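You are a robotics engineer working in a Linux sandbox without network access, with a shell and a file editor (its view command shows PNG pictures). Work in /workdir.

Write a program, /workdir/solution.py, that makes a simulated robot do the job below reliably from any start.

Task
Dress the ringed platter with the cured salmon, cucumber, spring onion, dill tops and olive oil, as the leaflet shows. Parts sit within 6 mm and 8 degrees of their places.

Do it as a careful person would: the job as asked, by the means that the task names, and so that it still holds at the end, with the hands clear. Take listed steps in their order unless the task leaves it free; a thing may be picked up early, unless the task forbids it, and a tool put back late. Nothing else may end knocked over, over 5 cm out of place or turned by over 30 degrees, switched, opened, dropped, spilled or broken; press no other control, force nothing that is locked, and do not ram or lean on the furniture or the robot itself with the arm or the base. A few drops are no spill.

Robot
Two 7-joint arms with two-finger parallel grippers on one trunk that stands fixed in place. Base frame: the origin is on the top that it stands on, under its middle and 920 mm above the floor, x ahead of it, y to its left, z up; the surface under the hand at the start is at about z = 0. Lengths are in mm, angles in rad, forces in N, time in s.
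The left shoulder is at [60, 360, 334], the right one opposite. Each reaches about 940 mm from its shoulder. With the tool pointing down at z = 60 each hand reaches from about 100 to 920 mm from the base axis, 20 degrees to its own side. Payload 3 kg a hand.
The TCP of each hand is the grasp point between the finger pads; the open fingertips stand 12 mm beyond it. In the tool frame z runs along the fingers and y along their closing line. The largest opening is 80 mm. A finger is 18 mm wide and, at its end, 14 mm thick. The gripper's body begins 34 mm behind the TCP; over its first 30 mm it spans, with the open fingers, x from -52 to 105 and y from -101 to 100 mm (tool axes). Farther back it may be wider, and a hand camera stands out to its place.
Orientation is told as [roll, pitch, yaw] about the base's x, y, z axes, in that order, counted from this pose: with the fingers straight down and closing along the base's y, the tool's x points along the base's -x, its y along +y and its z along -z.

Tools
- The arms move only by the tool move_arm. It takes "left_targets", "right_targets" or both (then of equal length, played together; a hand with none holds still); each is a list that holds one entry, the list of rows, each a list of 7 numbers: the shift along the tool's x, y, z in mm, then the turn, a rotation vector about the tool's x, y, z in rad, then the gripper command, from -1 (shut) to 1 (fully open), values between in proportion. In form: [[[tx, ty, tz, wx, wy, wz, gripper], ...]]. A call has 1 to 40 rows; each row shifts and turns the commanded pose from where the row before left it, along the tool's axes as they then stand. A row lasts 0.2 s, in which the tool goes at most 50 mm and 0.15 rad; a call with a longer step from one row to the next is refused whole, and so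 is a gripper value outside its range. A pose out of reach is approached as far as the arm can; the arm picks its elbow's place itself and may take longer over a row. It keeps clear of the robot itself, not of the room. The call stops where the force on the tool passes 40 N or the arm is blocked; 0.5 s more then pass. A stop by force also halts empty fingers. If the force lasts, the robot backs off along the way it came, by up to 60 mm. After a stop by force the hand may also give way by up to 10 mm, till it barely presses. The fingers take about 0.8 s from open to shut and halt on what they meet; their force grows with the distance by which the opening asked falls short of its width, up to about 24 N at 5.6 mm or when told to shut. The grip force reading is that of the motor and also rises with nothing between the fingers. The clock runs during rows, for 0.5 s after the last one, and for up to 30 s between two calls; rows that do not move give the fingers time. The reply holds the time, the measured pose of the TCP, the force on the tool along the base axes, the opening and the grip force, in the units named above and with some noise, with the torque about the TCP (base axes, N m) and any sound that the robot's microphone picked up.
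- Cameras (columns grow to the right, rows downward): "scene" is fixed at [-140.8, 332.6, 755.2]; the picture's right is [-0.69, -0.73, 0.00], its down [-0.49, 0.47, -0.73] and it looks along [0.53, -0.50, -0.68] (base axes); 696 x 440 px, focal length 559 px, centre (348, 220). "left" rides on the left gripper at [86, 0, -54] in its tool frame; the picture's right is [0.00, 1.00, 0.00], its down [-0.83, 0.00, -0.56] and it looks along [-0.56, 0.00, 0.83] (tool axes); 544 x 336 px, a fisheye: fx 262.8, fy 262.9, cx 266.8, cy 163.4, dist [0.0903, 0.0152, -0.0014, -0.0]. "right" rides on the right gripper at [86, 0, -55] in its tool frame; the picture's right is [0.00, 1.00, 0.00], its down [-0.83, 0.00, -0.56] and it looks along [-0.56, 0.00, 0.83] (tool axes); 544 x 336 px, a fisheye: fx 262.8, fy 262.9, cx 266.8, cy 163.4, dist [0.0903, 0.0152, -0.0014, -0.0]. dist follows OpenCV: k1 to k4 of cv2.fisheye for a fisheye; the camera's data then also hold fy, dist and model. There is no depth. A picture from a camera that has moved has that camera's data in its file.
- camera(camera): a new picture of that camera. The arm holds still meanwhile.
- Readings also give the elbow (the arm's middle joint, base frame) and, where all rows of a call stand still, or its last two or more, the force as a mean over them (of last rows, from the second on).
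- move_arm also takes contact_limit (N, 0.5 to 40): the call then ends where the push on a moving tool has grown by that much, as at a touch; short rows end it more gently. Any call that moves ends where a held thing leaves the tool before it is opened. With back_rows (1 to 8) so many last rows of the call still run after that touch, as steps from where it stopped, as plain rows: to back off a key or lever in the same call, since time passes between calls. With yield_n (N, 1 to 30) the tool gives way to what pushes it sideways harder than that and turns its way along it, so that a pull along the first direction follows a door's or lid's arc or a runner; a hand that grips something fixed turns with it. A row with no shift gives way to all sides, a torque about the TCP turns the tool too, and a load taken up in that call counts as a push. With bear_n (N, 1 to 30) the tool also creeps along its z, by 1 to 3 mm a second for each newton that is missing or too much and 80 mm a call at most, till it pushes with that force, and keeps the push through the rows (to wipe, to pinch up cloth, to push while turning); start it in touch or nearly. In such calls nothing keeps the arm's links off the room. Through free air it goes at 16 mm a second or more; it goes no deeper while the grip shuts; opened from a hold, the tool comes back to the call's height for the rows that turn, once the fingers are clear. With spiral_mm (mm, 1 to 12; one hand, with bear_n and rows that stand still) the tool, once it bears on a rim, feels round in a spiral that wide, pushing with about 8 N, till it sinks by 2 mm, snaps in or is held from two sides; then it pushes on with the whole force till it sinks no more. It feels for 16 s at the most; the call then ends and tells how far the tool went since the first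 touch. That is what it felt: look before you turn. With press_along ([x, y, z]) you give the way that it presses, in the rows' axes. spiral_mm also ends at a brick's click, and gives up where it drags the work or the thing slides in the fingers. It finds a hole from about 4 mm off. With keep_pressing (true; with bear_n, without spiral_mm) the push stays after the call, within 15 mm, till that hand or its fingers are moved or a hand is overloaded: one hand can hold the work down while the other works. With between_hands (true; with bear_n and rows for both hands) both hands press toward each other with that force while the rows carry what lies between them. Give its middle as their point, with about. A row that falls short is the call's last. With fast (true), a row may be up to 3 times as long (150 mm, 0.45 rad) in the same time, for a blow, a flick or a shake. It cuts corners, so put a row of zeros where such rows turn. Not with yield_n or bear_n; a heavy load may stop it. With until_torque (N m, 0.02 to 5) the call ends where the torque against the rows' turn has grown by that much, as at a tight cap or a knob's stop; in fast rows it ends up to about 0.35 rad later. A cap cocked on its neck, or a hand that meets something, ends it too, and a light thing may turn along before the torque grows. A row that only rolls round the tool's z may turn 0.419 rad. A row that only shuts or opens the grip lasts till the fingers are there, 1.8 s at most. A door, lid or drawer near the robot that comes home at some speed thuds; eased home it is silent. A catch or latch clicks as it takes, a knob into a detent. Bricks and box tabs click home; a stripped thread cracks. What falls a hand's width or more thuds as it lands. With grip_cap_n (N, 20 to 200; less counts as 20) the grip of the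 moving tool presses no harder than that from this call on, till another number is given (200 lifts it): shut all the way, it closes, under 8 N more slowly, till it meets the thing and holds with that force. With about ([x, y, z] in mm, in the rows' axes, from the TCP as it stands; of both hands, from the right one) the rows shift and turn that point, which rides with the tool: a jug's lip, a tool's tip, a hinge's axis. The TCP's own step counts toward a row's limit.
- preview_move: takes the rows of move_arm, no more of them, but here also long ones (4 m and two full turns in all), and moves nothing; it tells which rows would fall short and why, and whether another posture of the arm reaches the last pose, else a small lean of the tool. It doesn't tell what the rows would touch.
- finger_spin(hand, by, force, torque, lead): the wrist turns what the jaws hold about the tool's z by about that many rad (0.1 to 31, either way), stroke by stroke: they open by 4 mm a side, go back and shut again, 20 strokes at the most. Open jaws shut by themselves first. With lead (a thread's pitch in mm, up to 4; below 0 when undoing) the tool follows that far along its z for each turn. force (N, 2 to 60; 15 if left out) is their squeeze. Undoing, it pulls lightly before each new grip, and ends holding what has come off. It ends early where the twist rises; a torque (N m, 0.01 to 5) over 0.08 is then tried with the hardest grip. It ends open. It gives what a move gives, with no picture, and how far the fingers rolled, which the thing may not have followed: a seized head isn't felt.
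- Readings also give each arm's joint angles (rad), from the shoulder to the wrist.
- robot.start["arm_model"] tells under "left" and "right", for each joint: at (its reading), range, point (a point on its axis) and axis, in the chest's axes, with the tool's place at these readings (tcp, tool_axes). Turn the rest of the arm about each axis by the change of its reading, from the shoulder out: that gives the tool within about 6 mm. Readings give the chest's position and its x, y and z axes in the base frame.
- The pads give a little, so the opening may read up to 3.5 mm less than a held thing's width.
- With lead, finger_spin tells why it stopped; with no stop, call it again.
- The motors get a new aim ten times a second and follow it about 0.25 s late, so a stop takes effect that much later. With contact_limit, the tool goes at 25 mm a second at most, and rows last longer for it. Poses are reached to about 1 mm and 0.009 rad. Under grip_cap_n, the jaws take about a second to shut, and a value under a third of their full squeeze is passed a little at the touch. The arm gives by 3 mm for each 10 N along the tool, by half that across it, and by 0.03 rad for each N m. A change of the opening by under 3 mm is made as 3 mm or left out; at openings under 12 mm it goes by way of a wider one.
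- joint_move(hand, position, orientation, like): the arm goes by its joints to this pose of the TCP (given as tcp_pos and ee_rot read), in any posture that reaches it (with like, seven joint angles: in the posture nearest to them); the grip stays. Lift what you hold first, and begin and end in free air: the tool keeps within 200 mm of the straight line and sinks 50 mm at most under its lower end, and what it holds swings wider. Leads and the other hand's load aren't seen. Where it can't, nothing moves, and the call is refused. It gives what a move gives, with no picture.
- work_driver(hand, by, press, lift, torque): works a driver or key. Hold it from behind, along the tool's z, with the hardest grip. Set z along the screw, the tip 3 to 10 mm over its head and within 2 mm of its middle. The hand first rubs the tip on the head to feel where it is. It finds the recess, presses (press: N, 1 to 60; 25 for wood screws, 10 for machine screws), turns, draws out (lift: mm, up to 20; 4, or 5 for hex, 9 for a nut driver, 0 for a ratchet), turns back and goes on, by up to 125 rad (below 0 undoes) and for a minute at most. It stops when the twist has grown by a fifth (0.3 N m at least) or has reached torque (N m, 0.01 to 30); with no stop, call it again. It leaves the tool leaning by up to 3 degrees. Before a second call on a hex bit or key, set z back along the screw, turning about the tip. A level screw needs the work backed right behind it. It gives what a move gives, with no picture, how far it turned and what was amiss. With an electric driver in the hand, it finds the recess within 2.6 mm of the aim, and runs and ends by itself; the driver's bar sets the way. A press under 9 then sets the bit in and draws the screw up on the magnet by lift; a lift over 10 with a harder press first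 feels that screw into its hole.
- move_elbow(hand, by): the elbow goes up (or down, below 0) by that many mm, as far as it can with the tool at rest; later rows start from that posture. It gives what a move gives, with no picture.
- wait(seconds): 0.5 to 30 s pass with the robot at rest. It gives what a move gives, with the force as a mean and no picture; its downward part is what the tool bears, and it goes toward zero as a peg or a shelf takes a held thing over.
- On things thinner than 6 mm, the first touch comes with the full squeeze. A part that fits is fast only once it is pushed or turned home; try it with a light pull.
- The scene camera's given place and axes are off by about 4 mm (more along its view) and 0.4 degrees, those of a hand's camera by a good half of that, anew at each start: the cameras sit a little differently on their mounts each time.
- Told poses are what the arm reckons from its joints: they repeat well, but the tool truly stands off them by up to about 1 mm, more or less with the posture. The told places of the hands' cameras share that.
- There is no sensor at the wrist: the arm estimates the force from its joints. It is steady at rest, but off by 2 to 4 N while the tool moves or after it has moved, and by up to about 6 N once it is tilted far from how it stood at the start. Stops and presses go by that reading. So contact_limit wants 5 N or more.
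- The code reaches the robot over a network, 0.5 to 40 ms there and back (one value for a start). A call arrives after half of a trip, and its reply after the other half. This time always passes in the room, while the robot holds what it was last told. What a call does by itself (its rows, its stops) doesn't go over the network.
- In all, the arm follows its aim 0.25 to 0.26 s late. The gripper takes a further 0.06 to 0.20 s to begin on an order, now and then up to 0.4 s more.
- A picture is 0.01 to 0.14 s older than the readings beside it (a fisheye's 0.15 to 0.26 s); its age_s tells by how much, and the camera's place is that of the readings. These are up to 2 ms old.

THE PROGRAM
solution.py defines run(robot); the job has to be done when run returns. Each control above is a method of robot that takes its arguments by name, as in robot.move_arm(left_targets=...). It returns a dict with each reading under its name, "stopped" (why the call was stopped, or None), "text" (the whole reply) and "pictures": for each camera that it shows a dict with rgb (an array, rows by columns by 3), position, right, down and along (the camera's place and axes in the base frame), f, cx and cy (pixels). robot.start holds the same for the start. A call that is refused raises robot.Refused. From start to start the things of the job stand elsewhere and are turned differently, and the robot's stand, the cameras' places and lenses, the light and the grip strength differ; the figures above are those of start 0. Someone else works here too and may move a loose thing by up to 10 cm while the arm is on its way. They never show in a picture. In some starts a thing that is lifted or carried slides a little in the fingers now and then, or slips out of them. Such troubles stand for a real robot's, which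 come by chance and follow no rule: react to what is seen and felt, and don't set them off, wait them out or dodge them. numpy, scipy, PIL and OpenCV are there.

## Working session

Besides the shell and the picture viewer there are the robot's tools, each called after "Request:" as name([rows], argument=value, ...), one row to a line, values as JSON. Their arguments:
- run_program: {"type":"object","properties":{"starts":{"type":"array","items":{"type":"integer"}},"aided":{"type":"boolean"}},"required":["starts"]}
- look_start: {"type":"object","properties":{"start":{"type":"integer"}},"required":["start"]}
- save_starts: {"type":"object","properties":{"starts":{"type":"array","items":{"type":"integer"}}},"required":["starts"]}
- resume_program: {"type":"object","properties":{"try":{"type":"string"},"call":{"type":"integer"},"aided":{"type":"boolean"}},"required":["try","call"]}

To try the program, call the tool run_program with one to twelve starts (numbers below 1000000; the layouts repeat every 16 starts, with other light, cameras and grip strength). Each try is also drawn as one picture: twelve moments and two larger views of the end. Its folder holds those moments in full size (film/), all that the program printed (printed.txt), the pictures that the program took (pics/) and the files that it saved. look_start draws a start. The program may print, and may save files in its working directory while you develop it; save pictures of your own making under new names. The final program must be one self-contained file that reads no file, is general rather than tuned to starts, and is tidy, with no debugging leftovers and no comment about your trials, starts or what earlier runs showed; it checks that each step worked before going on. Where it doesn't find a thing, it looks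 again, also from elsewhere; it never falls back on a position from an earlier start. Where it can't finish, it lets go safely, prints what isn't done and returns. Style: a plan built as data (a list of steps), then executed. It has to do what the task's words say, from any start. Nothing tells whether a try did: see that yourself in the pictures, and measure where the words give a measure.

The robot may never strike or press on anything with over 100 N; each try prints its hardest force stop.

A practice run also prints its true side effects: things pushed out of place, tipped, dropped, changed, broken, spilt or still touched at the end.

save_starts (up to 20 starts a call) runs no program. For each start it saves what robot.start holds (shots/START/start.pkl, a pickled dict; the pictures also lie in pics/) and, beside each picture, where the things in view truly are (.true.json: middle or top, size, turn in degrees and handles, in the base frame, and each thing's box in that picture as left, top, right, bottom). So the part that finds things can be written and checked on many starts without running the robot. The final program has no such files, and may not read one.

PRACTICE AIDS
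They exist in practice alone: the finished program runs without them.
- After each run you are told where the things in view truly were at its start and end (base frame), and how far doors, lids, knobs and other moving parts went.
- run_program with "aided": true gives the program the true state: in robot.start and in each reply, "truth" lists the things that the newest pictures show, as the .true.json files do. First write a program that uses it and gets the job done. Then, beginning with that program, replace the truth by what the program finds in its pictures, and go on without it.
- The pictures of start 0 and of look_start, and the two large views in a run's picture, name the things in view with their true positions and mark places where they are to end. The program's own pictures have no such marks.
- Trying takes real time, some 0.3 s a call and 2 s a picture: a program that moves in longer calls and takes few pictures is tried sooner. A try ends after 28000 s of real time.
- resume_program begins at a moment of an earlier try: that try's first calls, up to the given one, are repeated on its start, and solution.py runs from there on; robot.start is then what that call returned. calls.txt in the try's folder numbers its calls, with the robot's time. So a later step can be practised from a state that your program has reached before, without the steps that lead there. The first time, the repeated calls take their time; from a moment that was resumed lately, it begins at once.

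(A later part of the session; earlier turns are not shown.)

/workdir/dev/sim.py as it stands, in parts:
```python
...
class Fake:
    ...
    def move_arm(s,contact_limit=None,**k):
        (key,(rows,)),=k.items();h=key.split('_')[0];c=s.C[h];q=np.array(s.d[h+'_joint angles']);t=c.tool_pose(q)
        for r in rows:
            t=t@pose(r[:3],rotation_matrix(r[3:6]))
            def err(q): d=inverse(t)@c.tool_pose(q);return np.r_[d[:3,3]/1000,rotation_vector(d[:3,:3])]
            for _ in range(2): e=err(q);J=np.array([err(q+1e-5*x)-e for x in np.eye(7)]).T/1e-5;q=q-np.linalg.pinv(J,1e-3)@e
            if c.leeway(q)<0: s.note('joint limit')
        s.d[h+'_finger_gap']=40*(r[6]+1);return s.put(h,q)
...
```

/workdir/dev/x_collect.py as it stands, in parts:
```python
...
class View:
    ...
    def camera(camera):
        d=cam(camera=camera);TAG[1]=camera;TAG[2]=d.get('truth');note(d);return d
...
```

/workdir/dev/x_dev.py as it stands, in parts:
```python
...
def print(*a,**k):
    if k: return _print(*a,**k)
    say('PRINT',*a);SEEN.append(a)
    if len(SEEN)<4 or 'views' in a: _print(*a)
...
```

Request:
run_program(starts=[32,34,38,39,40,41,43,46], aided=true)

```text
start 32: the program ran to its end; ended at 1638 s after 1159 calls; force stops 0; side effects: bites roll1 broken; picture: runs/026_start32/film.png
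truly, at the start (base frame, mm): ringed platter middle [350.0, -220.0, 7.0], turned -90.0 degrees; cucumber cup middle [212.0, 59.0, 21.0], turned -90.0 degrees; salmon roll middle [254.0, -463.0, 23.0], turned -114.0 degrees; dill top middle [574.0, 72.0, 6.0], turned 127.0 degrees; cucumber ribbon curl middle [411.0, 10.0, 14.0], turned 14.0 degrees; spring onion brush middle [495.0, 38.0, 37.0], turned -90.0 degrees; cucumber cup middle [322.0, -66.0, 17.0], turned -176.0 degrees; salmon roll middle [186.0, -335.0, 14.0], turned 8.0 degrees; dill top middle [501.0, -139.0, 6.0], turned 79.0 degrees; cucumber ribbon curl middle [193.0, -112.0, 19.0], turned 158.0 degrees; spring onion brush middle [495.0, -26.0, 37.0], turned -90.0 degrees; cucumber cup middle [181.0, -247.0, 13.0], turned 95.0 degrees; salmon roll middle [469.0, -391.0, 15.0], turned 18.0 degrees; dill top middle [493.0, -328.0, 6.0], turned 35.0 degrees; cucumber ribbon curl middle [345.0, -1.0, 14.0], turned 5.0 degrees; spring onion brush middle [495.0, -90.0, 37.0], turned -90.0 degrees
truly, at the end (base frame, mm): ringed platter middle [350.0, -220.0, 7.0], turned -90.0 degrees; cucumber cup middle [318.0, -279.0, 22.0], turned 6.0 degrees; salmon roll middle [320.0, -280.0, 33.0], turned 17.0 degrees; dill top middle [311.0, -163.0, 54.0], turned -129.0 degrees; cucumber ribbon curl middle [384.0, -278.0, 23.0], turned 56.0 degrees; spring onion brush middle [384.0, -162.0, 41.0], turned -113.0 degrees; cucumber cup middle [418.0, -220.0, 22.0], turned -128.0 degrees; salmon roll middle [313.0, -160.0, 33.0], turned -144.0 degrees; dill top middle [319.0, -280.0, 54.0], turned -160.0 degrees; cucumber ribbon curl middle [283.0, -221.0, 23.0], turned -120.0 degrees; spring onion brush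 middle [385.0, -278.0, 41.0], turned -95.0 degrees; cucumber cup middle [315.0, -161.0, 22.0], turned -107.0 degrees; salmon roll middle [420.0, -219.0, 33.0], turned 43.0 degrees; dill top middle [420.0, -219.0, 54.0], turned -150.0 degrees; cucumber ribbon curl middle [383.0, -161.0, 23.0], turned 27.0 degrees; spring onion brush middle [282.0, -221.0, 41.0], turned 55.0 degrees
the cucumber curl on ring 6: it has slipped out of the fingers
the salmon roll on ring 3: it has slipped out of the fingers
the spring onion brush on ring 2: the spring onion brush is not where it was
241 views 1750 s

start 34: the program ran to its end; ended at 1954 s after 1382 calls; force stops 0; side effects: none; picture: runs/026_start34/film.png
truly, at the start (base frame, mm): ringed platter middle [350.0, -70.0, 7.0], turned -90.0 degrees; cucumber cup middle [212.0, 209.0, 21.0], turned -90.0 degrees; salmon roll middle [175.0, -121.0, 15.0], turned 57.0 degrees; dill top middle [621.0, 189.0, 6.0], turned -107.0 degrees; cucumber ribbon curl middle [189.0, -42.0, 14.0], turned 118.0 degrees; spring onion brush middle [477.0, 207.0, 37.0], turned -88.0 degrees; cucumber cup middle [380.0, 193.0, 13.0], turned -138.0 degrees; salmon roll middle [413.0, -228.0, 14.0], turned -81.0 degrees; dill top middle [504.0, -18.0, 6.0], turned 155.0 degrees; cucumber ribbon curl middle [273.0, 145.0, 22.0], turned -20.0 degrees; spring onion brush middle [479.0, 143.0, 37.0], turned -88.0 degrees; cucumber cup middle [212.0, 81.0, 21.0], turned -40.0 degrees; salmon roll middle [495.0, -94.0, 15.0], turned 44.0 degrees; dill top middle [504.0, -151.0, 6.0], turned -12.0 degrees; cucumber ribbon curl middle [273.0, 81.0, 22.0], turned 50.0 degrees; spring onion brush middle [481.0, 79.0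, 37.0], turned -88.0 degrees
truly, at the end (base frame, mm): ringed platter middle [350.0, -70.0, 7.0], turned -90.0 degrees; cucumber cup middle [315.0, -11.0, 22.0], turned -132.0 degrees; salmon roll middle [316.0, -11.0, 33.0], turned 94.0 degrees; dill top middle [312.0, -14.0, 54.0], turned -130.0 degrees; cucumber ribbon curl middle [282.0, -70.0, 23.0], turned 139.0 degrees; spring onion brush middle [282.0, -70.0, 41.0], turned -103.0 degrees; cucumber cup middle [317.0, -129.0, 22.0], turned -157.0 degrees; salmon roll middle [317.0, -129.0, 33.0], turned 49.0 degrees; dill top middle [318.0, -127.0, 54.0], turned -150.0 degrees; cucumber ribbon curl middle [384.0, -128.0, 23.0], turned -21.0 degrees; spring onion brush middle [384.0, -129.0, 41.0], turned -100.0 degrees; cucumber cup middle [418.0, -70.0, 22.0], turned -78.0 degrees; salmon roll middle [418.0, -70.0, 33.0], turned 58.0 degrees; dill top middle [418.0, -70.0, 54.0], turned -140.0 degrees; cucumber ribbon curl middle [384.0, -11.0, 23.0], turned 66.0 degrees; spring onion brush middle [385.0, -11.0, 41.0], turned -88.0 degrees
the olive oil dish on the middle ring: it has shifted in the fingers
the olive oil dish on the middle ring: the right hand cannot set its part down as it holds it
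the olive oil dish on the middle ring: the right hand cannot set its part down as it holds it
262 views 1903 s

start 38: the program ran to its end; ended at 1730 s after 1252 calls; force stops 1, the hardest at 50 N; side effects: none; picture: runs/026_start38/film.png
truly, at the start (base frame, mm): ringed platter middle [350.0, -320.0, 7.0], turned -90.0 degrees; cucumber cup middle [193.0, -296.0, 13.0], turned -80.0 degrees; salmon roll middle [304.0, -565.0, 23.0], turned 128.0 degrees; dill top middle [425.0, -144.0, 6.0], turned -48.0 degrees; cucumber ribbon curl middle [357.0, -138.0, 14.0], turned -79.0 degrees; spring onion brush middle [509.0, -48.0, 37.0], turned -89.0 degrees; cucumber cup middle [173.0, -83.0, 19.0], turned 103.0 degrees; salmon roll middle [186.0, -406.0, 15.0], turned -117.0 degrees; dill top middle [433.0, -51.0, 6.0], turned 95.0 degrees; cucumber ribbon curl middle [342.0, -58.0, 14.0], turned 106.0 degrees; spring onion brush middle [510.0, -112.0, 37.0], turned -89.0 degrees; cucumber cup middle [174.0, -162.0, 20.0], turned -74.0 degrees; salmon roll middle [495.0, -596.0, 15.0], turned -75.0 degrees; dill top middle [527.0, -269.0, 6.0], turned 154.0 degrees; cucumber ribbon curl middle [273.0, -169.0, 22.0], turned 50.0 degrees; spring onion brush middle [511.0, -176.0, 37.0], turned -89.0 degrees
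truly, at the end (base frame, mm): ringed platter middle [350.0, -320.0, 7.0], turned -90.0 degrees; cucumber cup middle [418.0, -320.0, 22.0], turned -60.0 degrees; salmon roll middle [318.0, -261.0, 33.0], turned 31.0 degrees; dill top middle [419.0, -319.0, 54.0], turned -172.0 degrees; cucumber ribbon curl middle [386.0, -261.0, 23.0], turned -108.0 degrees; spring onion brush middle [385.0, -379.0, 41.0], turned -126.0 degrees; cucumber cup middle [316.0, -379.0, 22.0], turned 104.0 degrees; salmon roll middle [419.0, -320.0, 33.0], turned -43.0 degrees; dill top middle [318.0, -260.0, 54.0], turned -130.0 degrees; cucumber ribbon curl middle [385.0, -378.0, 23.0], turned 74.0 degrees; spring onion brush middle [283.0, -321.0, 41.0], turned -121.0 degrees; cucumber cup middle [317.0, -262.0, 22.0], turned -83.0 degrees; salmon roll middle [317.0, -378.0, 33.0], turned 161.0 degrees; dill top middle [527.0, -271.0, 6.0], turned 151.0 degrees; cucumber ribbon curl middle [283.0, -321.0, 23.0], turned 11.0 degrees; spring onion brush middle [385.0, -262.0, 41.0], turned -98.0 degrees
the salmon roll on ring 5: it has slipped out of the fingers
the dill top on ring 1: the fingers found nothing to hold
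the dill top on ring 5: the fingers found nothing to hold
225 views 1708 s

start 39: the program ran to its end; ended at 1798 s after 1243 calls; force stops 0; side effects: bites roll0 broken; picture: runs/026_start39/film.png
truly, at the start (base frame, mm): ringed platter middle [350.0, -120.0, 7.0], turned -90.0 degrees; cucumber cup middle [212.0, 159.0, 21.0], turned -90.0 degrees; salmon roll middle [425.0, -298.0, 14.0], turned 92.0 degrees; dill top middle [506.0, 168.0, 41.0], turned -94.0 degrees; cucumber ribbon curl middle [341.0, 154.0, 14.0], turned -17.0 degrees; spring onion brush middle [506.0, 139.0, 37.0], turned -93.0 degrees; cucumber cup middle [212.0, 95.0, 21.0], turned -65.0 degrees; salmon roll middle [498.0, -376.0, 15.0], turned 55.0 degrees; dill top middle [434.0, 158.0, 6.0], turned 5.0 degrees; cucumber ribbon curl middle [418.0, 63.0, 14.0], turned -52.0 degrees; spring onion brush middle [503.0, 76.0, 37.0], turned -93.0 degrees; cucumber cup middle [187.0, -82.0, 13.0], turned -96.0 degrees; salmon roll middle [502.0, -220.0, 15.0], turned -72.0 degrees; dill top middle [598.0, 103.0, 6.0], turned -131.0 degrees; cucumber ribbon curl middle [175.0, -183.0, 14.0], turned 128.0 degrees; spring onion brush middle [499.0, 12.0, 37.0], turned -93.0 degrees
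truly, at the end (base frame, mm): ringed platter middle [350.0, -120.0, 7.0], turned -90.0 degrees; cucumber cup middle [316.0, -179.0, 22.0], turned -142.0 degrees; salmon roll middle [317.0, -181.0, 33.0], turned -152.0 degrees; dill top middle [359.0, -166.0, 32.0], turned -35.0 degrees; cucumber ribbon curl middle [385.0, -179.0, 23.0], turned 9.0 degrees; spring onion brush middle [282.0, -121.0, 41.0], turned 56.0 degrees; cucumber cup middle [317.0, -59.0, 22.0], turned -97.0 degrees; salmon roll middle [319.0, -59.0, 33.0], turned 109.0 degrees; dill top middle [316.0, -62.0, 54.0], turned -130.0 degrees; cucumber ribbon curl middle [384.0, -61.0, 23.0], turned -6.0 degrees; spring onion brush middle [383.0, -61.0, 41.0], turned -78.0 degrees; cucumber cup middle [417.0, -121.0, 22.0], turned -172.0 degrees; salmon roll middle [418.0, -120.0, 33.0], turned -52.0 degrees; dill top middle [418.0, -120.0, 54.0], turned -120.0 degrees; cucumber ribbon curl middle [282.0, -120.0, 23.0], turned 128.0 degrees; spring onion brush middle [385.0, -178.0, 41.0], turned -89.0 degrees
the salmon roll on ring 3: it has slipped out of the fingers
the salmon roll on ring 3: it has slipped out of the fingers
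the salmon roll on ring 3: it has slipped out of the fingers
257 views 1803 s

start 40: the program ran to its end; ended at 1560 s after 1095 calls; force stops 0; side effects: bites roll1 broken; picture: runs/026_start40/film.png
truly, at the start (base frame, mm): ringed platter middle [350.0, -170.0, 7.0], turned -90.0 degrees; cucumber cup middle [203.0, 76.0, 21.0], turned 11.0 degrees; salmon roll middle [191.0, -461.0, 19.0], turned -120.0 degrees; dill top middle [512.0, -97.0, 6.0], turned 22.0 degrees; cucumber ribbon curl middle [620.0, 89.0, 14.0], turned 120.0 degrees; spring onion brush middle [498.0, 112.0, 37.0], turned -88.0 degrees; cucumber cup middle [425.0, -1.0, 13.0], turned 41.0 degrees; salmon roll middle [510.0, -307.0, 15.0], turned 73.0 degrees; dill top middle [391.0, 90.0, 6.0], turned 115.0 degrees; cucumber ribbon curl middle [304.0, 36.0, 22.0], turned -94.0 degrees; spring onion brush middle [500.0, 48.0, 37.0], turned -88.0 degrees; cucumber cup middle [175.0, -147.0, 13.0], turned -26.0 degrees; salmon roll middle [454.0, -426.0, 15.0], turned 60.0 degrees; dill top middle [501.0, -185.0, 6.0], turned -20.0 degrees; cucumber ribbon curl middle [188.0, -270.0, 14.0], turned -155.0 degrees; spring onion brush middle [503.0, -16.0, 37.0], turned -88.0 degrees
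truly, at the end (base frame, mm): ringed platter middle [350.0, -170.0, 7.0], turned -90.0 degrees; cucumber cup middle [316.0, -229.0, 22.0], turned 123.0 degrees; salmon roll middle [316.0, -228.0, 33.0], turned -91.0 degrees; dill top middle [417.0, -169.0, 54.0], turned -130.0 degrees; cucumber ribbon curl middle [383.0, -229.0, 23.0], turned 39.0 degrees; spring onion brush middle [283.0, -168.0, 41.0], turned 76.0 degrees; cucumber cup middle [418.0, -171.0, 22.0], turned 38.0 degrees; salmon roll middle [317.0, -110.0, 33.0], turned 145.0 degrees; dill top middle [314.0, -113.0, 54.0], turned -130.0 degrees; cucumber ribbon curl middle [384.0, -111.0, 23.0], turned -86.0 degrees; spring onion brush middle [383.0, -230.0, 41.0], turned -113.0 degrees; cucumber cup middle [317.0, -110.0, 22.0], turned 101.0 degrees; salmon roll middle [417.0, -170.0, 33.0], turned 103.0 degrees; dill top middle [316.0, -226.0, 54.0], turned -150.0 degrees; cucumber ribbon curl middle [283.0, -169.0, 23.0], turned -24.0 degrees; spring onion brush middle [383.0, -112.0, 41.0], turned -105.0 degrees
the salmon roll on ring 1: it has slipped out of the fingers
the salmon roll on ring 1: it has slipped out of the fingers
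the salmon roll on ring 1: the fingers found nothing to hold
228 views 1581 s

start 41: the program ran to its end; ended at 1954 s after 1426 calls; force stops 0; side effects: bites roll0 broken; bites roll2 broken; picture: runs/026_start41/film.png
truly, at the start (base frame, mm): ringed platter middle [350.0, -220.0, 7.0], turned -90.0 degrees; cucumber cup middle [212.0, 59.0, 21.0], turned -90.0 degrees; salmon roll middle [510.0, -367.0, 15.0], turned -37.0 degrees; dill top middle [598.0, 102.0, 6.0], turned 103.0 degrees; cucumber ribbon curl middle [389.0, -32.0, 14.0], turned 86.0 degrees; spring onion brush middle [495.0, 38.0, 37.0], turned -90.0 degrees; cucumber cup middle [176.0, -227.0, 13.0], turned -109.0 degrees; salmon roll middle [191.0, -299.0, 15.0], turned -73.0 degrees; dill top middle [466.0, 70.0, 22.0], turned 31.0 degrees; cucumber ribbon curl middle [313.0, -13.0, 19.0], turned 60.0 degrees; spring onion brush middle [495.0, -26.0, 37.0], turned -90.0 degrees; cucumber cup middle [212.0, -69.0, 21.0], turned -40.0 degrees; salmon roll middle [277.0, -538.0, 14.0], turned -179.0 degrees; dill top middle [596.0, 14.0, 6.0], turned -180.0 degrees; cucumber ribbon curl middle [516.0, -184.0, 14.0], turned 109.0 degrees; spring onion brush middle [495.0, -90.0, 37.0], turned -90.0 degrees
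truly, at the end (base frame, mm): ringed platter middle [350.0, -220.0, 7.0], turned -90.0 degrees; cucumber cup middle [315.0, -278.0, 22.0], turned 5.0 degrees; salmon roll middle [419.0, -219.0, 33.0], turned -12.0 degrees; dill top middle [318.0, -164.0, 54.0], turned -61.0 degrees; cucumber ribbon curl middle [383.0, -162.0, 23.0], turned 66.0 degrees; spring onion brush middle [282.0, -220.0, 41.0], turned 59.0 degrees; cucumber cup middle [419.0, -220.0, 22.0], turned 74.0 degrees; salmon roll middle [315.0, -277.0, 33.0], turned -131.0 degrees; dill top middle [471.0, 97.0, 9.0], turned 142.0 degrees; cucumber ribbon curl middle [282.0, -221.0, 23.0], turned 60.0 degrees; spring onion brush middle [384.0, -162.0, 41.0], turned -106.0 degrees; cucumber cup middle [317.0, -162.0, 22.0], turned -18.0 degrees; salmon roll middle [317.0, -161.0, 33.0], turned 52.0 degrees; dill top middle [419.0, -218.0, 54.0], turned -129.0 degrees; cucumber ribbon curl middle [384.0, -279.0, 23.0], turned 135.0 degrees; spring onion brush middle [385.0, -279.0, 41.0], turned -104.0 degrees
the olive oil dish on the middle ring: it has shifted in the fingers
the olive oil dish on the middle ring: the right hand cannot set its part down as it holds it
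the olive oil dish on the middle ring: the right hand cannot set its part down as it holds it
261 views 1890 s

start 43: the program ran to its end; ended at 1796 s after 1311 calls; force stops 0; side effects: none; picture: runs/026_start43/film.png
truly, at the start (base frame, mm): ringed platter middle [350.0, -220.0, 7.0], turned -90.0 degrees; cucumber cup middle [196.0, 31.0, 21.0], turned -169.0 degrees; salmon roll middle [350.0, -542.0, 14.0], turned 3.0 degrees; dill top middle [573.0, 15.0, 6.0], turned 115.0 degrees; cucumber ribbon curl middle [353.0, 33.0, 14.0], turned -81.0 degrees; spring onion brush middle [495.0, 38.0, 37.0], turned -90.0 degrees; cucumber cup middle [276.0, 9.0, 21.0], turned 79.0 degrees; salmon roll middle [171.0, -457.0, 15.0], turned 14.0 degrees; dill top middle [440.0, -62.0, 6.0], turned 118.0 degrees; cucumber ribbon curl middle [200.0, -157.0, 14.0], turned 91.0 degrees; spring onion brush middle [495.0, -26.0, 37.0], turned -90.0 degrees; cucumber cup middle [362.0, -41.0, 13.0], turned 128.0 degrees; salmon roll middle [462.0, -452.0, 15.0], turned -171.0 degrees; dill top middle [423.0, 42.0, 6.0], turned 20.0 degrees; cucumber ribbon curl middle [273.0, -69.0, 22.0], turned 50.0 degrees; spring onion brush middle [495.0, -90.0, 37.0], turned -90.0 degrees
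truly, at the end (base frame, mm): ringed platter middle [350.0, -220.0, 7.0], turned -90.0 degrees; cucumber cup middle [316.0, -279.0, 22.0], turned -104.0 degrees; salmon roll middle [316.0, -279.0, 33.0], turned 150.0 degrees; dill top middle [318.0, -160.0, 54.0], turned -44.0 degrees; cucumber ribbon curl middle [385.0, -279.0, 23.0], turned -144.0 degrees; spring onion brush middle [384.0, -278.0, 41.0], turned -101.0 degrees; cucumber cup middle [418.0, -219.0, 22.0], turned 32.0 degrees; salmon roll middle [318.0, -160.0, 33.0], turned 131.0 degrees; dill top middle [440.0, -65.0, 6.0], turned 118.0 degrees; cucumber ribbon curl middle [282.0, -219.0, 23.0], turned 129.0 degrees; spring onion brush middle [282.0, -220.0, 41.0], turned 60.0 degrees; cucumber cup middle [316.0, -161.0, 22.0], turned 107.0 degrees; salmon roll middle [418.0, -220.0, 33.0], turned -131.0 degrees; dill top middle [418.0, -218.0, 54.0], turned -148.0 degrees; cucumber ribbon curl middle [385.0, -161.0, 23.0], turned 57.0 degrees; spring onion brush middle [385.0, -162.0, 41.0], turned -95.0 degrees
the olive oil dish on the middle ring: it has shifted in the fingers
the olive oil dish on the middle ring: the right hand cannot set its part down as it holds it
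the olive oil dish on the middle ring: the right hand cannot set its part down as it holds it
233 views 1705 s

start 46: the program ran to its end; ended at 1509 s after 1040 calls; force stops 0; side effects: bites roll2 broken; picture: runs/026_start46/film.png
truly, at the start (base frame, mm): ringed platter middle [350.0, -170.0, 7.0], turned -90.0 degrees; cucumber cup middle [212.0, 109.0, 21.0], turned -90.0 degrees; salmon roll middle [171.0, -335.0, 15.0], turned 32.0 degrees; dill top middle [537.0, 42.0, 6.0], turned -31.0 degrees; cucumber ribbon curl middle [273.0, 109.0, 22.0], turned -90.0 degrees; spring onion brush middle [495.0, 88.0, 37.0], turned -90.0 degrees; cucumber cup middle [176.0, -6.0, 21.0], turned 72.0 degrees; salmon roll middle [180.0, -445.0, 15.0], turned 158.0 degrees; dill top middle [680.0, 84.0, 6.0], turned -67.0 degrees; cucumber ribbon curl middle [321.0, 10.0, 18.0], turned -15.0 degrees; spring onion brush middle [495.0, 24.0, 37.0], turned -90.0 degrees; cucumber cup middle [411.0, 39.0, 13.0], turned -31.0 degrees; salmon roll middle [360.0, -433.0, 23.0], turned -172.0 degrees; dill top middle [454.0, 135.0, 6.0], turned 173.0 degrees; cucumber ribbon curl middle [178.0, -157.0, 14.0], turned -107.0 degrees; spring onion brush middle [495.0, -40.0, 37.0], turned -90.0 degrees
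truly, at the end (base frame, mm): ringed platter middle [350.0, -170.0, 7.0], turned -90.0 degrees; cucumber cup middle [316.0, -228.0, 22.0], turned 42.0 degrees; salmon roll middle [316.0, -109.0, 33.0], turned -35.0 degrees; dill top middle [419.0, -166.0, 54.0], turned -129.0 degrees; cucumber ribbon curl middle [384.0, -229.0, 23.0], turned -157.0 degrees; spring onion brush middle [383.0, -229.0, 41.0], turned -110.0 degrees; cucumber cup middle [315.0, -110.0, 22.0], turned 71.0 degrees; salmon roll middle [318.0, -228.0, 33.0], turned -114.0 degrees; dill top middle [318.0, -228.0, 54.0], turned -150.0 degrees; cucumber ribbon curl middle [384.0, -110.0, 23.0], turned 48.0 degrees; spring onion brush middle [283.0, -171.0, 41.0], turned 46.0 degrees; cucumber cup middle [418.0, -169.0, 22.0], turned -30.0 degrees; salmon roll middle [419.0, -167.0, 33.0], turned -125.0 degrees; dill top middle [315.0, -111.0, 54.0], turned -131.0 degrees; cucumber ribbon curl middle [284.0, -170.0, 23.0], turned -94.0 degrees; spring onion brush middle [384.0, -110.0, 41.0], turned -81.0 degrees
the olive oil dish on the middle ring: it has shifted in the fingers
the olive oil dish on the middle ring: the right hand cannot set its part down as it holds it
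the olive oil dish on the middle ring: the right hand cannot set its part down as it holds it
211 views 1597 s
```

```bash
cd /workdir/dev; cat > k.sh <<'E'
#!/bin/bash
# k.sh run kindword [exclude]: the log of the steps with that word
awk -v w="$2" '/ == /{on=index($0,w)} on' /workdir/runs/$1/dev.txt | grep -v -E "setback in|fit take|changed by as|the force on the tool changed|sweep|move short \[[- ]*[01]\.[0-9 ][- ]*[01]\.[0-9 ][- ]*[01]\.[0-9 ]?\]|${3:-zzzz}" | sed -E 's/ +/ /g; s/^ ?[0-9]+ //; s/\[ /[/g; s/fit measure_load moved/ML/; s/fit measure_seated moved/MS/; s/\] \[[-0-9. ]*\]$/]/; s/(T[0-9]+) \[.*/\1/; s/PRINT the [a-z ]* on /P /; s/ n 1[0-9]$//' | python3 -c "
import sys,re
last=''
for l in sys.stdin:
    l=l.rstrip();m=re.search(r'squeeze ask (\S+) gap (\S+) F (\S+)',l)
    if m: print(' '+'/'.join(m.groups()),end='');continue
    if ' ML ' in l and l.split()[:2]==last.split()[:2]: continue
    print('\n'+l[:120],end='');last=l
print()"
E
chmod +x k.sh; for s in 32 39 40 41 46 38; do echo "#### $s"; ./k.sh 026_start$s salmon "measure_seated|measure_load"; done
```

```text
#### 32

v100 == the salmon roll on ring 1
v103 inspect roll [469.5 -390.6 15. ] t0 | err [0.5 0.4 -0. ] T0
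v103 plan right Seat cost 2.5 lean 0 axis 0 h 31 off 0 w 27.5 25.5/25.4/4.6
v104 STOP move_arm row 1 (right hand): the held thing left the tool; the commanded
v110 == the salmon roll on ring 3
v115 inspect roll [184.9 -335.3 13.2] t90 | err [-1.1 -0.3 -0.8] T90
v115 plan left StopoverFalse cost 10.4 lean 50 axis 140 h 14 off 15 w 31
v116 STOP move_arm row 1 (left hand): the held thing left the tool; the commanded p 29.0/28.7/7.8
v121 inspect roll [233.9 -34.3 21.2] t90 | err [1.9 1.7 -0.8] T90
v121 plan left Seat cost 6.5 lean -30 axis 60 h 34 off 4 w 27.5
v122 STOP move_arm row 1 (left hand): the held thing left the tool; the commanded p 25.5/21.1/18.3
v122 P ring 3: it has slipped out of the fingers
v126 search [234.8 -33.6 75.7] 16 roll [234.3 -33.7 21.2] t90
v126 == the salmon roll on ring 3
v131 inspect roll [232.4 -32.2 21.2] t90 | err [0.4 2.8 -0.8] T90
v131 plan left Seat cost 6.5 lean -30 axis 60 h 34 off 4 w 27.5 25.5/25.7/0.4
v132 STOP move_arm row 1 (left hand): the held thing left the tool; the commanded p 25.1/25.1/1.3 24.5/24.8/2.5
v132 STOP move_arm row 2 (left hand): the held thing left the tool; the commanded p
v141 == the salmon roll on ring 5
v144 inspect roll [255.3 -463. 23. ] t0 | err [1.3 0. 0. ] T0
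v144 plan right Seat cost 4.1 lean -12 axis -12 h 34 off 4 w 27.5 25.5/26.1/3.1
#### 39

v92 == the salmon roll on ring 1
v95 inspect roll [502.6 -220. 15. ] t0 | err [0.6 0. -0. ] T0
v95 plan right Seat cost 2.5 lean 0 axis 0 h 31 off 0 w 27.5
v96 STOP move_arm row 1 (right hand): the held thing left the tool; the commanded 25.5/25.2/2.1
v102 == the salmon roll on ring 3
v107 inspect roll [425.3 -297.7 13.2] t90 | err [0.3 0.3 -0.8] T90
v107 plan right StopoverTrue cost 10.8 lean 36 axis -54 h 23 off 4 w 27.5 25.5/26.2/3.1
v111 inspect roll [361.5 -368.4 23. ] t0 | err [-0.5 -0.4 -0. ] T0
v111 plan left Seat cost 2.6 lean -0 axis 0 h 31 off 0 w 27.5
v112 STOP move_arm row 1 (left hand): the held thing left the tool; the commanded p 25.5/21.3/14.5
v112 P ring 3: it has slipped out of the fingers
v112 == the salmon roll on ring 3
v112 P ring 3: it has slipped out of the fingers
v112 == the salmon roll on ring 3
v112 P ring 3: it has slipped out of the fingers
v112 == the salmon roll on ring 3
v115 inspect roll [497.1 -376. 15. ] t0 | err [-0.9 -0. -0. ] T0
v115 plan right Seat cost 2.6 lean 0 axis 0 h 31 off 0 w 27.5
v116 STOP move_arm row 1 (right hand): the held thing left the tool; the commanded 25.5/24.8/1.2 24.2/24.3/2.9
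v116 STOP move_arm row 1 (right hand): the held thing left the tool; the commanded
v122 == the salmon roll on ring 5
v125 inspect roll [492.5 319.2 23. ] t0 | err [0.5 1.2 -4. ] T0
v125 plan left Seat cost 2.7 lean 0 axis 0 h 31 off 0 w 27.5
v126 P ring 5: the salmon roll is not where it was
v126 == the salmon roll on ring 5
v129 inspect roll [491.5 317.8 23. ] t0 | err [-0.5 -0.2 -4. ] T0
v129 plan left Seat cost 2.7 lean -0 axis 0 h 31 off 0 w 27.5
v130 STOP move_arm row 1 (left hand): the held thing left the tool; the commanded p 25.5/25.3/0.0 24.7/24.9/1.7 24.3/24.6/2.2
#### 40

v92 == the salmon roll on ring 1
v95 inspect roll [509.3 -308.5 15. ] t0 | err [-0.7 -1.5 -0. ] T0
v95 plan right Seat cost 2.5 lean 0 axis 0 h 31 off 0 w 27.5 25.5/25.2/11.6
v96 STOP move_arm row 1 (right hand): the held thing left the tool; the commanded
v96 P ring 1: it has slipped out of the fingers
v100 search [508.8 -308.7 79.3] 16 roll [509.7 -307.7 15. ] t0
v100 == the salmon roll on ring 1
v103 inspect roll [509.5 -307.9 15. ] t0 | err [-0.5 -0.9 -0. ] T0
v103 plan right Seat cost 2.5 lean 0 axis 0 h 31 off 0 w 27.5 25.5/25.7/1.1 25.1/23.5/3.3
v104 P ring 1: it has slipped out of the fingers
v108 search [509.9 -308.3 80.4] 16 roll [509.5 -307.9 15. ] t0
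v108 == the salmon roll on ring 1
v111 inspect roll [509.6 -308.1 15. ] t0 | err [-0.4 -1.1 -0. ] T0
v111 plan right Seat cost 2.5 lean 0 axis 0 h 31 off 0 w 27.5 25.5/25.7/0.1 25.1/25.7/0.2 25.1/25.7/0.1 25.1/25.7/0.0 25.1/25.7/0.0 25.1/25.7/0.0 25.1/25.7/0.1 25.1/25.7/0.2 25.1/25.7/0.1
v112 P ring 1: the fingers found nothing to hold
v112 == the salmon roll on ring 1
v115 inspect roll [452.5 -426.7 15. ] t0 | err [-1.5 -0.7 -0. ] T0
v115 plan right Seat cost 2.7 lean 0 axis 0 h 31 off 0 w 27.5 25.5/26.4/2.4
v122 == the salmon roll on ring 3
v125 inspect roll [191.4 -461.5 19.5] t21 | err [0.4 -0.5 0.5] T21
v125 plan right Seat cost 5.1 lean 6 axis -18 h 34 off 4 w 27.5
v126 GONE roll [191.4 -461.5 19.5] t21 take
v126 P ring 3: the salmon roll is not where it was
v126 == the salmon roll on ring 3
v129 inspect roll [509.4 -307.7 15. ] t0 | err [-0.6 -1.7 -0. ] T0
v129 plan right Seat cost 3.6 lean 12 axis 12 h 34 off 4 w 27.5 25.5/25.7/0.2 25.1/25.0/0.8
v130 STOP move_arm row 1 (right hand): the held thing left the tool; the commanded 24.4/24.2/1.5 23.6/23.8/2.4
v136 == the salmon roll on ring 5
v139 GONE roll [191.4 -461.5 19.5] t21 inspect
v139 inspect None None
v142 inspect roll [106.2 -476. 15. ] t0 | err [0.2 0. 0. ] T0
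v142 plan right Seat cost 6.8 lean 54 axis 54 h 34 off 4 w 27.5 25.5/26.2/2.8
#### 41

v94 == the salmon roll on ring 1
v97 inspect roll [509.4 -366.6 15. ] t0 | err [-0.6 0.4 -0. ] T0
v97 plan right Seat cost 2.3 lean -0 axis 0 h 31 off 0 w 27.5
v98 STOP move_arm row 1 (right hand): the held thing left the tool; the commanded 25.5/25.8/0.0 25.2/25.2/1.0
v98 STOP move_arm row 1 (right hand): the held thing left the tool; the commanded 24.6/24.4/1.3 23.8/23.9/1.5 23.3/23.5/2.1
v98 STOP joint_move ght hand): the held thing left the tool; the commanded pose is n
v104 == the salmon roll on ring 3
v107 inspect roll [191.3 -298.3 15. ] t0 | err [0.3 0.7 0. ] T0
v107 plan left Seat cost 4.3 lean -18 axis -18 h 34 off 4 w 27.5
v108 move short [0.9 0.8 2.5] F 0.1
v108 P ring 3: the fingers met something on their way to the salmon roll
v108 == the salmon roll on ring 3
v113 inspect roll [276.7 -538.1 13.2] t90 | err [-0.3 -0.1 -0.8] T90
v113 plan right StopoverTrue cost 10.1 lean 42 axis -48 h 23 off 4 w 27.5 25.5/25.6/10.0
v114 STOP move_arm row 1 (right hand): the held thing left the tool; the commanded
v114 P ring 3: it has slipped out of the fingers
v118 search [277.4 -538. 67.4] 16 roll [276.1 -534.6 13.2] t90
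v118 == the salmon roll on ring 3
v123 inspect roll [276.4 -538.3 13.2] t90 | err [-0.6 -0.3 -0.8] T90
v123 plan right StopoverTrue cost 10.1 lean 42 axis -48 h 23 off 4 w 27.5 25.5/26.0/0.5 25.4/25.2/1.0 24.6/24.8/1.3 24.2/24.4/1.5 23.8/23.9/2.9
v124 STOP move_arm row 2 (right hand): the held thing left the tool; the commanded
v127 inspect roll [467.3 -505.3 15. ] t0 | err [-0.7 0.7 -0. ] T0
v127 plan right Seat cost 2.5 lean 0 axis 0 h 31 off 0 w 27.5 25.5/25.8/2.2
v134 == the salmon roll on ring 5
v137 inspect roll [191.5 -298.6 15. ] t0 | err [0.5 0.4 0. ] T0
v137 plan left Seat cost 4.6 lean 42 axis 42 h 34 off 0 w 27.5
v138 STOP move_arm row 1 (left hand): the held thing left the tool; the commanded p 25.5/25.4/3.0
v140 P ring 5: it has shifted in the fingers
v140 == the salmon roll on ring 5
v140 P ring 5: the left hand cannot set its part down as it holds it
v140 == the salmon roll on ring 5
v140 P ring 5: the left hand cannot set its part down as it holds it
v140 == the salmon roll on ring 5
v145 inspect roll [240.2 -39.8 24.6] t77 | err [2.2 -1.8 2.6] T90
v145 plan right Seat cost 4.1 lean 41 axis -36 h 34 off 0 w 27.5 25.5/25.2/0.1 24.6/24.1/0.1 23.5/23.1/0.0 22.5/22.3/0.0 21.7/21.2/0.1 21.4/21.2/0.0 21.4/21.2/0.0 21.4/21.2/0.1 21.4/21.2/0.0
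v146 P ring 5: the fingers found nothing to hold
v146 == the salmon roll on ring 5
v151 inspect roll [234.5 -40.1 21.2] t90 | err [1.5 -0.1 -0.8] T90
v151 plan right Seat cost 6.4 lean -30 axis 60 h 34 off 4 w 27.5
v152 P ring 5: the salmon roll is not where it was
v152 == the salmon roll on ring 5
v157 inspect roll [233.9 -40.1 21.2] t90 | err [0.9 -0.1 -0.8] T90
v157 plan right Seat cost 6.4 lean -30 axis 60 h 34 off 4 w 27.5 25.5/26.0/2.7
#### 46

v96 == the salmon roll on ring 1
v99 inspect roll [360.2 -434.2 23. ] t0 | err [0.2 -1.2 -0. ] T0
v99 plan right Seat cost 3.4 lean 6 axis 6 h 31 off 0 w 27.5
v100 STOP move_arm row 1 (right hand): the held thing left the tool; the commanded 25.5/21.1/14.0
v100 P ring 1: it has slipped out of the fingers
v104 search [362. -435.4 78.1] 16 roll [359.3 -433.8 23. ] t0
v104 == the salmon roll on ring 1
v107 inspect roll [359.4 -433.5 23. ] t0 | err [0.4 -0.5 -0. ] T0
v107 plan right Seat cost 3.4 lean 6 axis 6 h 31 off 0 w 27.5 25.5/25.7/0.5 25.1/25.4/1.1 24.8/25.0/1.6 24.4/24.7/1.7 24.1/24.1/1.9
v108 STOP move_arm row 1 (right hand): the held thing left the tool; the commanded
v114 == the salmon roll on ring 3
v117 inspect roll [170.5 -334.6 15. ] t0 | err [-0.5 0.4 -0. ] T0
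v117 plan left StopoverTrue cost 11.8 lean 54 axis 54 h 23 off 8 w 27.5 25.5/26.5/2.8
v121 inspect roll [503.2 264.4 26.9] t1 | err [-0.8 1.4 -0.1] T0
v121 plan right Seat cost 2.3 lean -1 axis 0 h 31 off 0 w 27.5 25.5/26.5/3.1
v128 == the salmon roll on ring 5
v131 inspect roll [180.3 -445.4 15. ] t0 | err [0.3 -0.4 0. ] T0
v131 plan right Seat cost 4.5 lean -12 axis -12 h 34 off 4 w 27.5 25.5/26.1/2.6
#### 38

v94 == the salmon roll on ring 1
v97 inspect roll [186.7 -405.6 15. ] t0 | err [0.7 0.4 0. ] T0
v97 plan right Seat cost 7.2 lean 54 axis 54 h 34 off 4 w 27.5 25.5/26.2/1.2 25.5/26.2/2.1
v104 == the salmon roll on ring 3
v107 inspect roll [304. -565.6 23. ] t0 | err [-0. -0.6 -0. ] T0
v107 plan right Seat cost 3.5 lean 0 axis -0 h 31 off 0 w 27.5 25.5/26.6/2.6
v114 == the salmon roll on ring 5
v117 inspect roll [496.1 -596. 15. ] t0 | err [1.1 -0. -0. ] T0
v117 plan right Seat cost 2.8 lean -0 axis 0 h 31 off 0 w 27.5 25.5/26.2/2.2
v118 STOP move_arm row 8 (right hand): the held thing left the tool; the commanded
v118 P ring 5: it has slipped out of the fingers
v122 search [496.2 -595.3 80.2] 16 roll [496.4 -595.1 15. ] t0
v122 == the salmon roll on ring 5
v125 inspect roll [496.3 -595.1 15. ] t0 | err [1.3 0.9 -0. ] T0
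v125 plan right Seat cost 2.8 lean -0 axis -0 h 31 off 0 w 27.5 25.5/26.2/1.9
```

```bash
cd /workdir/runs; for d in 01[3-7]* 019* 02[0-5]*; do echo "## $d"; head -c 900 $d/printed.txt; done 2>/dev/null | cut -c1-420; sed -n '/^def run/,$p' 025*/solution.py | tail -25
```

```text
## 013_start3
54.6
(43.64,)  t 370.7 gap 41.6 F 32.0 stopped in row 1 (right hand): the held thing left the too
ht_elbow: [141.9, -230.1, 622.0]
right joints allow a turn about the tool's z of: [3.491, -3.665]
chest position: [0.0, -0.1, 333.9]
chest axes: [[1.0, 0.0, 0.0], [0.0, 1.0, 0.0], [0.0, 0.0, 1.0]]
stopped in row 1 (right hand): the held thing left the tool; the commanded pose is now the measured one
   wait gap 41.6 F 32.2
(54,)  t 373.1 gap 53.9 F 0.0 
(45,)  t 374.1 gap 45.1 F 0.8 
(54,)  t 375.0 gap 53.9 F 0.0 
(44.4,)  t 375.9 gap 44.4 F 2.3 
(54,)  t 376.8 gap 53.5 F 0.0 
(44,)  t 377.7 gap 44.4 F 3.5 
(54,)  t 378.6 gap 54.2 F 0.0 
(43.6,)  t 379.6 gap 44.4 F 3.4 
(54,)  t 380.5 gap 54.2 F 0.1 
(43.2,)  t 381.8 gap 42.3 F 34.3 stopped in row 1 (right hand): the held thing left the too
(54,)  t 382.7 gap 53.9 F 0.0 
(42.6,)  t 383.9 gap 43.8 F 9.1 
(54,)  t 384.8 gap 53.5 F 0.0 
(42,)  ## 014_start3
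right 37.1
(24,)  t 640.3 gap 23.4 F 6.2  the held thing left the too
(24,)  t 642.5 gap 24.1 F 4.5  the held thing left the too
(24,)  t 644.4 gap 23.4 F 5.3  the held thing left the too
(23.5,)  t 646.5 gap 23.4 F 0.0  the held thing left the too
(23.5,)  t 648.1 gap 23.8 F 1.4 
(23,)  t 649.9 gap 22.8 F 1.7 
(23,)  t 652.5 gap 23.1 F 0.6 
(24.5,)  t 654.7 gap 24.1 F 0.0 
(24.5,)  t 656.7 gap 24.1 F 0.2 
(25,)  t 658.6 gap 25.2 F 0.2 
(25,)  t 660.4 gap 25.2 F 0.1 
(25.5,)  t 662.4 gap 25.2 F 0.1 
(26,)  t 664.3 gap 26.2 F 0.1 
(26.5,)  t 666.1 gap 26.2 F 0.1 
(27,)  t 667.9 gap 27.3 F 0.1 
(27.5,)  t 669.8 gap 27.3 F 0.0 
## 015_start3
(29.1,)  t 640.2 gap 29.0 F 0.0  | (26,)  t 641.4 gap 24.8 F 2.7  | 
(28.6,)  t 643.2 gap 29.0 F 0.0  | (25.5,)  t 644.4 gap 24.8 F 2.4  | 
(28.1,)  t 646.3 gap 28.0 F 0.0  | (25,)  t 647.2 gap 24.1 F 4.0  the held thing left the too | 
(28.1,)  t 649.0 gap 28.3 F 0.1  | (25,)  t 650.1 gap 24.5 F 3.6  the held thing left the too | 
(28.1,)  t 651.9 gap 28.7 F 0.0  | (25,)  t 653.1 gap 25.2 F 2.8  | 
(27.6,)  t 655.3 gap 27.6 F 1.0  | (24.5,)  t 656.3 gap 23.8 F 5.5  the held thing left the too | 
(27.6,)  t 658.2 gap 27.6 F 0.0  | (24.5,)  t 659.4 gap 23.4 F 6.0  the held thing left the too | 
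(27.6,)  t 661.2 gap 27.6 F 0.6  | (24.5,)  t 662.1 gap 23.1 F 6.3  | 
(28.1,)  t 663.9 gap 28.3 F 0.1  | (25,)  t 664.8 gap 24.1 F 4.3  the held thing left the too | 
(29.1,)  t 666.6 gap 29.4 F 0.0  | (26,)  t 667.9 gap 24.8 F 3.0  | 
## 016_start3
moving: 24.1 3.9 LEFT | w 24.1 4.0 || 24.1 3.8 LEFT | w 24.1 3.7 || 24.5 3.4 LEFT | w 24.5 4.0 || 25.2 2.3  | w 25.2 2.4 || 
moving6: 24.1 3.9 LEFT | w 24.1 3.6 || 24.1 4.0 LEFT | w 24.1 3.7 || 24.5 3.0 LEFT | w 24.5 3.5 || 25.2 1.9  | w 25.2 2.7 || 
ramp: 24.8 2.3 LEFT | w 24.8 3.0 || 24.8 3.0  | w 24.8 2.5 || 24.8 2.8  | w 24.8 3.5 || 25.2 2.3  | w 25.2 2.9 || 
cap: 24.1 4.4  | w 24.1 4.4 || 25.2 0.0  | w 25.2 0.1 || 26.2 0.1  | w 26.2 0.1 || 26.2 0.1  | w 26.2 0.0 || 
## 017_start3
[316.8, 160.7, 41.5] [0.168, -0.181, 2.611] [0.1, -1.2, -1.7] 54.9 stopped in row 10 (right hand): the force on the tool changed by as much as was asked; the commanded pose now lies on the row's line, as far along as the tool got
[0.2, -0.1, -0.2]
[316.7, 160.8, 38.5] [0.9, 0.6, 0.1] [0.01, 0.07, 0.06]
[315.5, 160.3, 36.1] [0.4, -0.2, -1.1] [0.06, 0.09, 0.09]
[315.4, 160.4, 32.5] [0.2, -0.2, -0.4] [0.13, 0.01, 0.02]
[314.3, 160.8, 30.0] [1.2, 0.3, 0.4] [0.06, 0.14, -0.02]
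## 019_start10
[ 0.115  0.353  0.066  2.697  2.41  -0.185 -0.419] [ 299.5 -394.5   30.8] [0.002, -0.11, -1.819]
up ok [-0.052, 0.288, 0.213, 2.7, 2.457, -0.258, -0.499]
out ok [-0.143, 0.342, 0.276, 2.601, 2.475, -0.318, -0.559]
far it found no way there; nothing moved
far2 it found no way there; nothing moved
## 020_start10
up ok [ 328.71 -394.84  101.  ] [ 0.07  0.03 -0.04  0.03 -0.08  0.05  0.11]
[-0.38  0.21  0.46  2.59  2.67 -0.44 -0.81] [ 1.16  0.03 -0.42  2.84  0.36  0.18 -0.82]
1 ok [ 350.   -119.98  100.  ] [-0.14 -0.    0.14  0.   -0.02 -0.01  0.02]
back ok [ 328.71 -394.84  101.  ] [-0.01 -0.    0.01  0.   -0.    0.    0.  ]
## 021_start10
[-0.32  0.19  0.41  2.69  2.65 -0.36 -0.76] [ 1.37  0.11 -0.56  2.83  0.54  0.13 -0.59]
1 [ 350. -120.   86.] it found no way ther
0.8 [ 403. -188.   91.] it found no way ther
0.6 [ 422. -272.   91.] it found no way ther
0.4 ok [ 400. -349.   88.] [-0.03 -0.    0.04  0.01 -0.03 -0.    0.03] 19.3
rest [ 350. -120.   86.] it found no way ther
back ok [ 299. -395.   86.] [ 0.02  0.   -0.02 -0.01  0.01 -0.   -0.02] 18.9
again [ 350. -120.   86.] it found no way ther
back ok [ 299. -395.   86.] [ 0.01 -0.   -0.02 -0.    0.02  0.   -0.03] 18.6
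again [ 350. -120.   86.] it found no way ther
back ok [ 299. -395.   86.] [ 0.01 -0.   -0.02 -0.    0.02  0.   -0.03] 19.5
again [ 350. -120.   86.] it found no way ther
back ok [ 299. -395.   86.] [ 0.01 -0.   -0.02 -0.    0.02  0.   -0.03] 18.8
5 [ 350. -120.   91.] it found no way ther
back ok [ 299. -395.   86.] [ 0.01 -0.   -0.02 -0.    0.02  0.   ## 022_start10
0.4 ok tilt ends 10 max 10 dev 1.9 stray 22 len 111 sink 2 19.3 150.1
0.55 ok tilt ends 1 max 1 dev 0.3 stray 3 len 59 sink 0 18.9 151.3
0.7 ok tilt ends 2 max 2 dev 0.2 stray 3 len 64 sink 0 19.0 152.5
0.85 ok tilt ends 3 max 3 dev 0.2 stray 3 len 66 sink 0 18.5 153.6
1 ok tilt ends 5 max 5 dev 0.2 stray 2 len 64 sink 0 18.8 154.8
m ok tilt ends 0 max 5 dev 4.6 stray 26 len 155 sink 0 18.0 157.1
e ok tilt ends 0 max 0 dev 0.1 stray 1 len 1 sink 0 18.9 158.4
m ok tilt ends 0 max 0 dev 0.1 stray 1 len 1 sink 0 18.4 159.7
e ok tilt ends 0 max 1 dev 0.9 stray 8 len 1 sink 0 18.9 161.7
m ok tilt ends 0 max 1 dev 0.8 stray 8 len 1 sink 0 18.5 163.8
e ok tilt ends 0 max 2 dev 2.2 stray 21 len 0 sink 0 19.1 166.2
m ok tilt ends 0 max 2 dev 2.0 stray 18 len 1 sink 0 18.7 168.5
e NO tilt ends 0 max 10 dev 10.4 stray 77 len 1 sink 71
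m ok tilt ends 0 max 0 dev 0.0 stray 0 len 1 sink 0 18.7 169.3
y## 023_start13
10.6
4.4 5.1 0.1  | 4.2 4.3 0.0  | 4 4.6 0.1  | 3.8 3.4 0.8  | 3.6 3.4 1.2  | 3.4 3.2 2.6  | 3.4 4.3 0.1  | 3.4 3.2 2.4  | 3.8 4.3 0.1  | ## 024_start13
stopped (right hand): the force on the tool passed its limit at 48 N (the readings are from after the stop); the commanded pose is now the measured one
[-0.265, 0.311, 0.522, 2.327, -0.466, 0.785, -1.356] [524.8, -252.2, 109.6] [-1.7, -1.3, -0.9] []
## 025_start13
3.4 3.4 1.4  | 3.4 3.4 1.7  | 3.4 3.2 2.7  | 3.4 4.3 0.1  | 3.2 3.2 1.7  | 3.2 3.0 3.1  | 3.2 4.2 0.1  | 3.2 3.0 3.6  | 3.4 4.2 0.1  | 3.4 4.2 0.1  | 3 3.0 2.9  | 3 3.0 3.4  | 3 2.9 3.7  | 3 3.8 0.0  | 3.4 3.8 0.1  | 3.4 3.5 0.1  | 2.8 2.7 3.5  | 2.8 3.4 0.0  | 2.8 3.0 1.4  | 3.4 4.2 0.0  | 3.4 4.3 0.0  | 2.5 3.2 0.4  | 2.5 2.9 1.8  | 2.5 2.6 4.0  | 3.4 3.2 0.2  | 3.4 4.5 0.0  | 
def run(robot):
    side='right'
    def g(x,**k):
        d=robot.move_arm(**{side+'_targets':[[[0,0,0,0,0,0,x/40-1]]]},**k)
        print(x,d[side+'_finger_gap'],d[side+'_grip_force'],'LEFT' if d['stopped'] else '',end=' | ');return d
    def o(x=11):
        robot.move_arm(**{side+'_targets':[[[0,0,0,0,0,0,x/40-1]]]})
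    for a in (3.4,3.4,3.4,3.4,3.2,3.2,3.2,3.2,3.4,3.4,3,3,3,3,3.4,3.4,2.8,2.8,2.8,3.4,3.4,2.5,2.5,2.5,3.4,3.4): g(a);o()
```

```bash
cd /workdir/dev; grep -n "squeeze" ../runs/026_start38/dev.txt | sed -n 8,12p; head -3 ../runs/026_start38/calls.txt | cut -c1-200; cat > c.sh <<'E'
#!/bin/bash
# c.sh run t0 t1 : calls in a time window
python3 - "$@" <<'P'
import sys,re
for l in open(f'/workdir/runs/{sys.argv[1]}/calls.txt'):
    m=re.search(r'([0-9.]+) s',l)
    if m and float(sys.argv[2])<=float(m.group(1))<=float(sys.argv[3]): print(l.strip()[:70],end=' | ')
print()
P
E
chmod +x c.sh
```

```text
83:   571 v98 squeeze ask 25.5 gap 26.2 F 1.2
84:   573 v98 squeeze ask 25.5 gap 26.2 F 2.1
97:   664 v108 squeeze ask 25.5 gap 26.6 F 2.6
106:   734 v118 squeeze ask 25.5 gap 26.2 F 2.2
115:   780 v126 squeeze ask 25.5 gap 26.2 F 1.9
1 3.0 s joint_move
2 5.3 s joint_move
3 6.3 s wait
```

```bash
cd /workdir/dev; ./c.sh 026_start38 728 737; cat > ../solution.py <<'E'
import time
def run(robot):
    side='right'
    def g(x,dz=0,**k): return robot.move_arm(**{side+'_targets':[[[0,0,dz,0,0,0,x/40-1]]]},**k)
    print(robot.start[side+'_finger_gap'])
    d=robot.preview_move(right_targets=[[[0,0,0,0,0,0,0]]]);print(list(d))
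    read=(lambda:robot.preview_move(right_targets=[[[0,0,0,0,0,0,0]]])) if side+'_finger_gap' in d else (lambda:robot.camera(camera='right'))
    for a in (27,26.5,26,25.5,25,24.5):
        g(80,-.3);d=g(a,.3);t=d['time'];print('\nask',a,bool(d['stopped']),end=': ')
        for k in range(22):
            print(d.get(side+'_finger_gap'),d.get(side+'_grip_force'),sep='/',end=' ');time.sleep(.04);d=read()
        print('dt',round(d.get('time',0)-t,2),end='')
E
```

```text
520 729.9 s move_arm | 521 730.6 s move_arm | 522 732.3 s move_arm | 523 733.0 s move_arm | 524 733.9 s move_arm | 525 735.7 s move_arm | 
```

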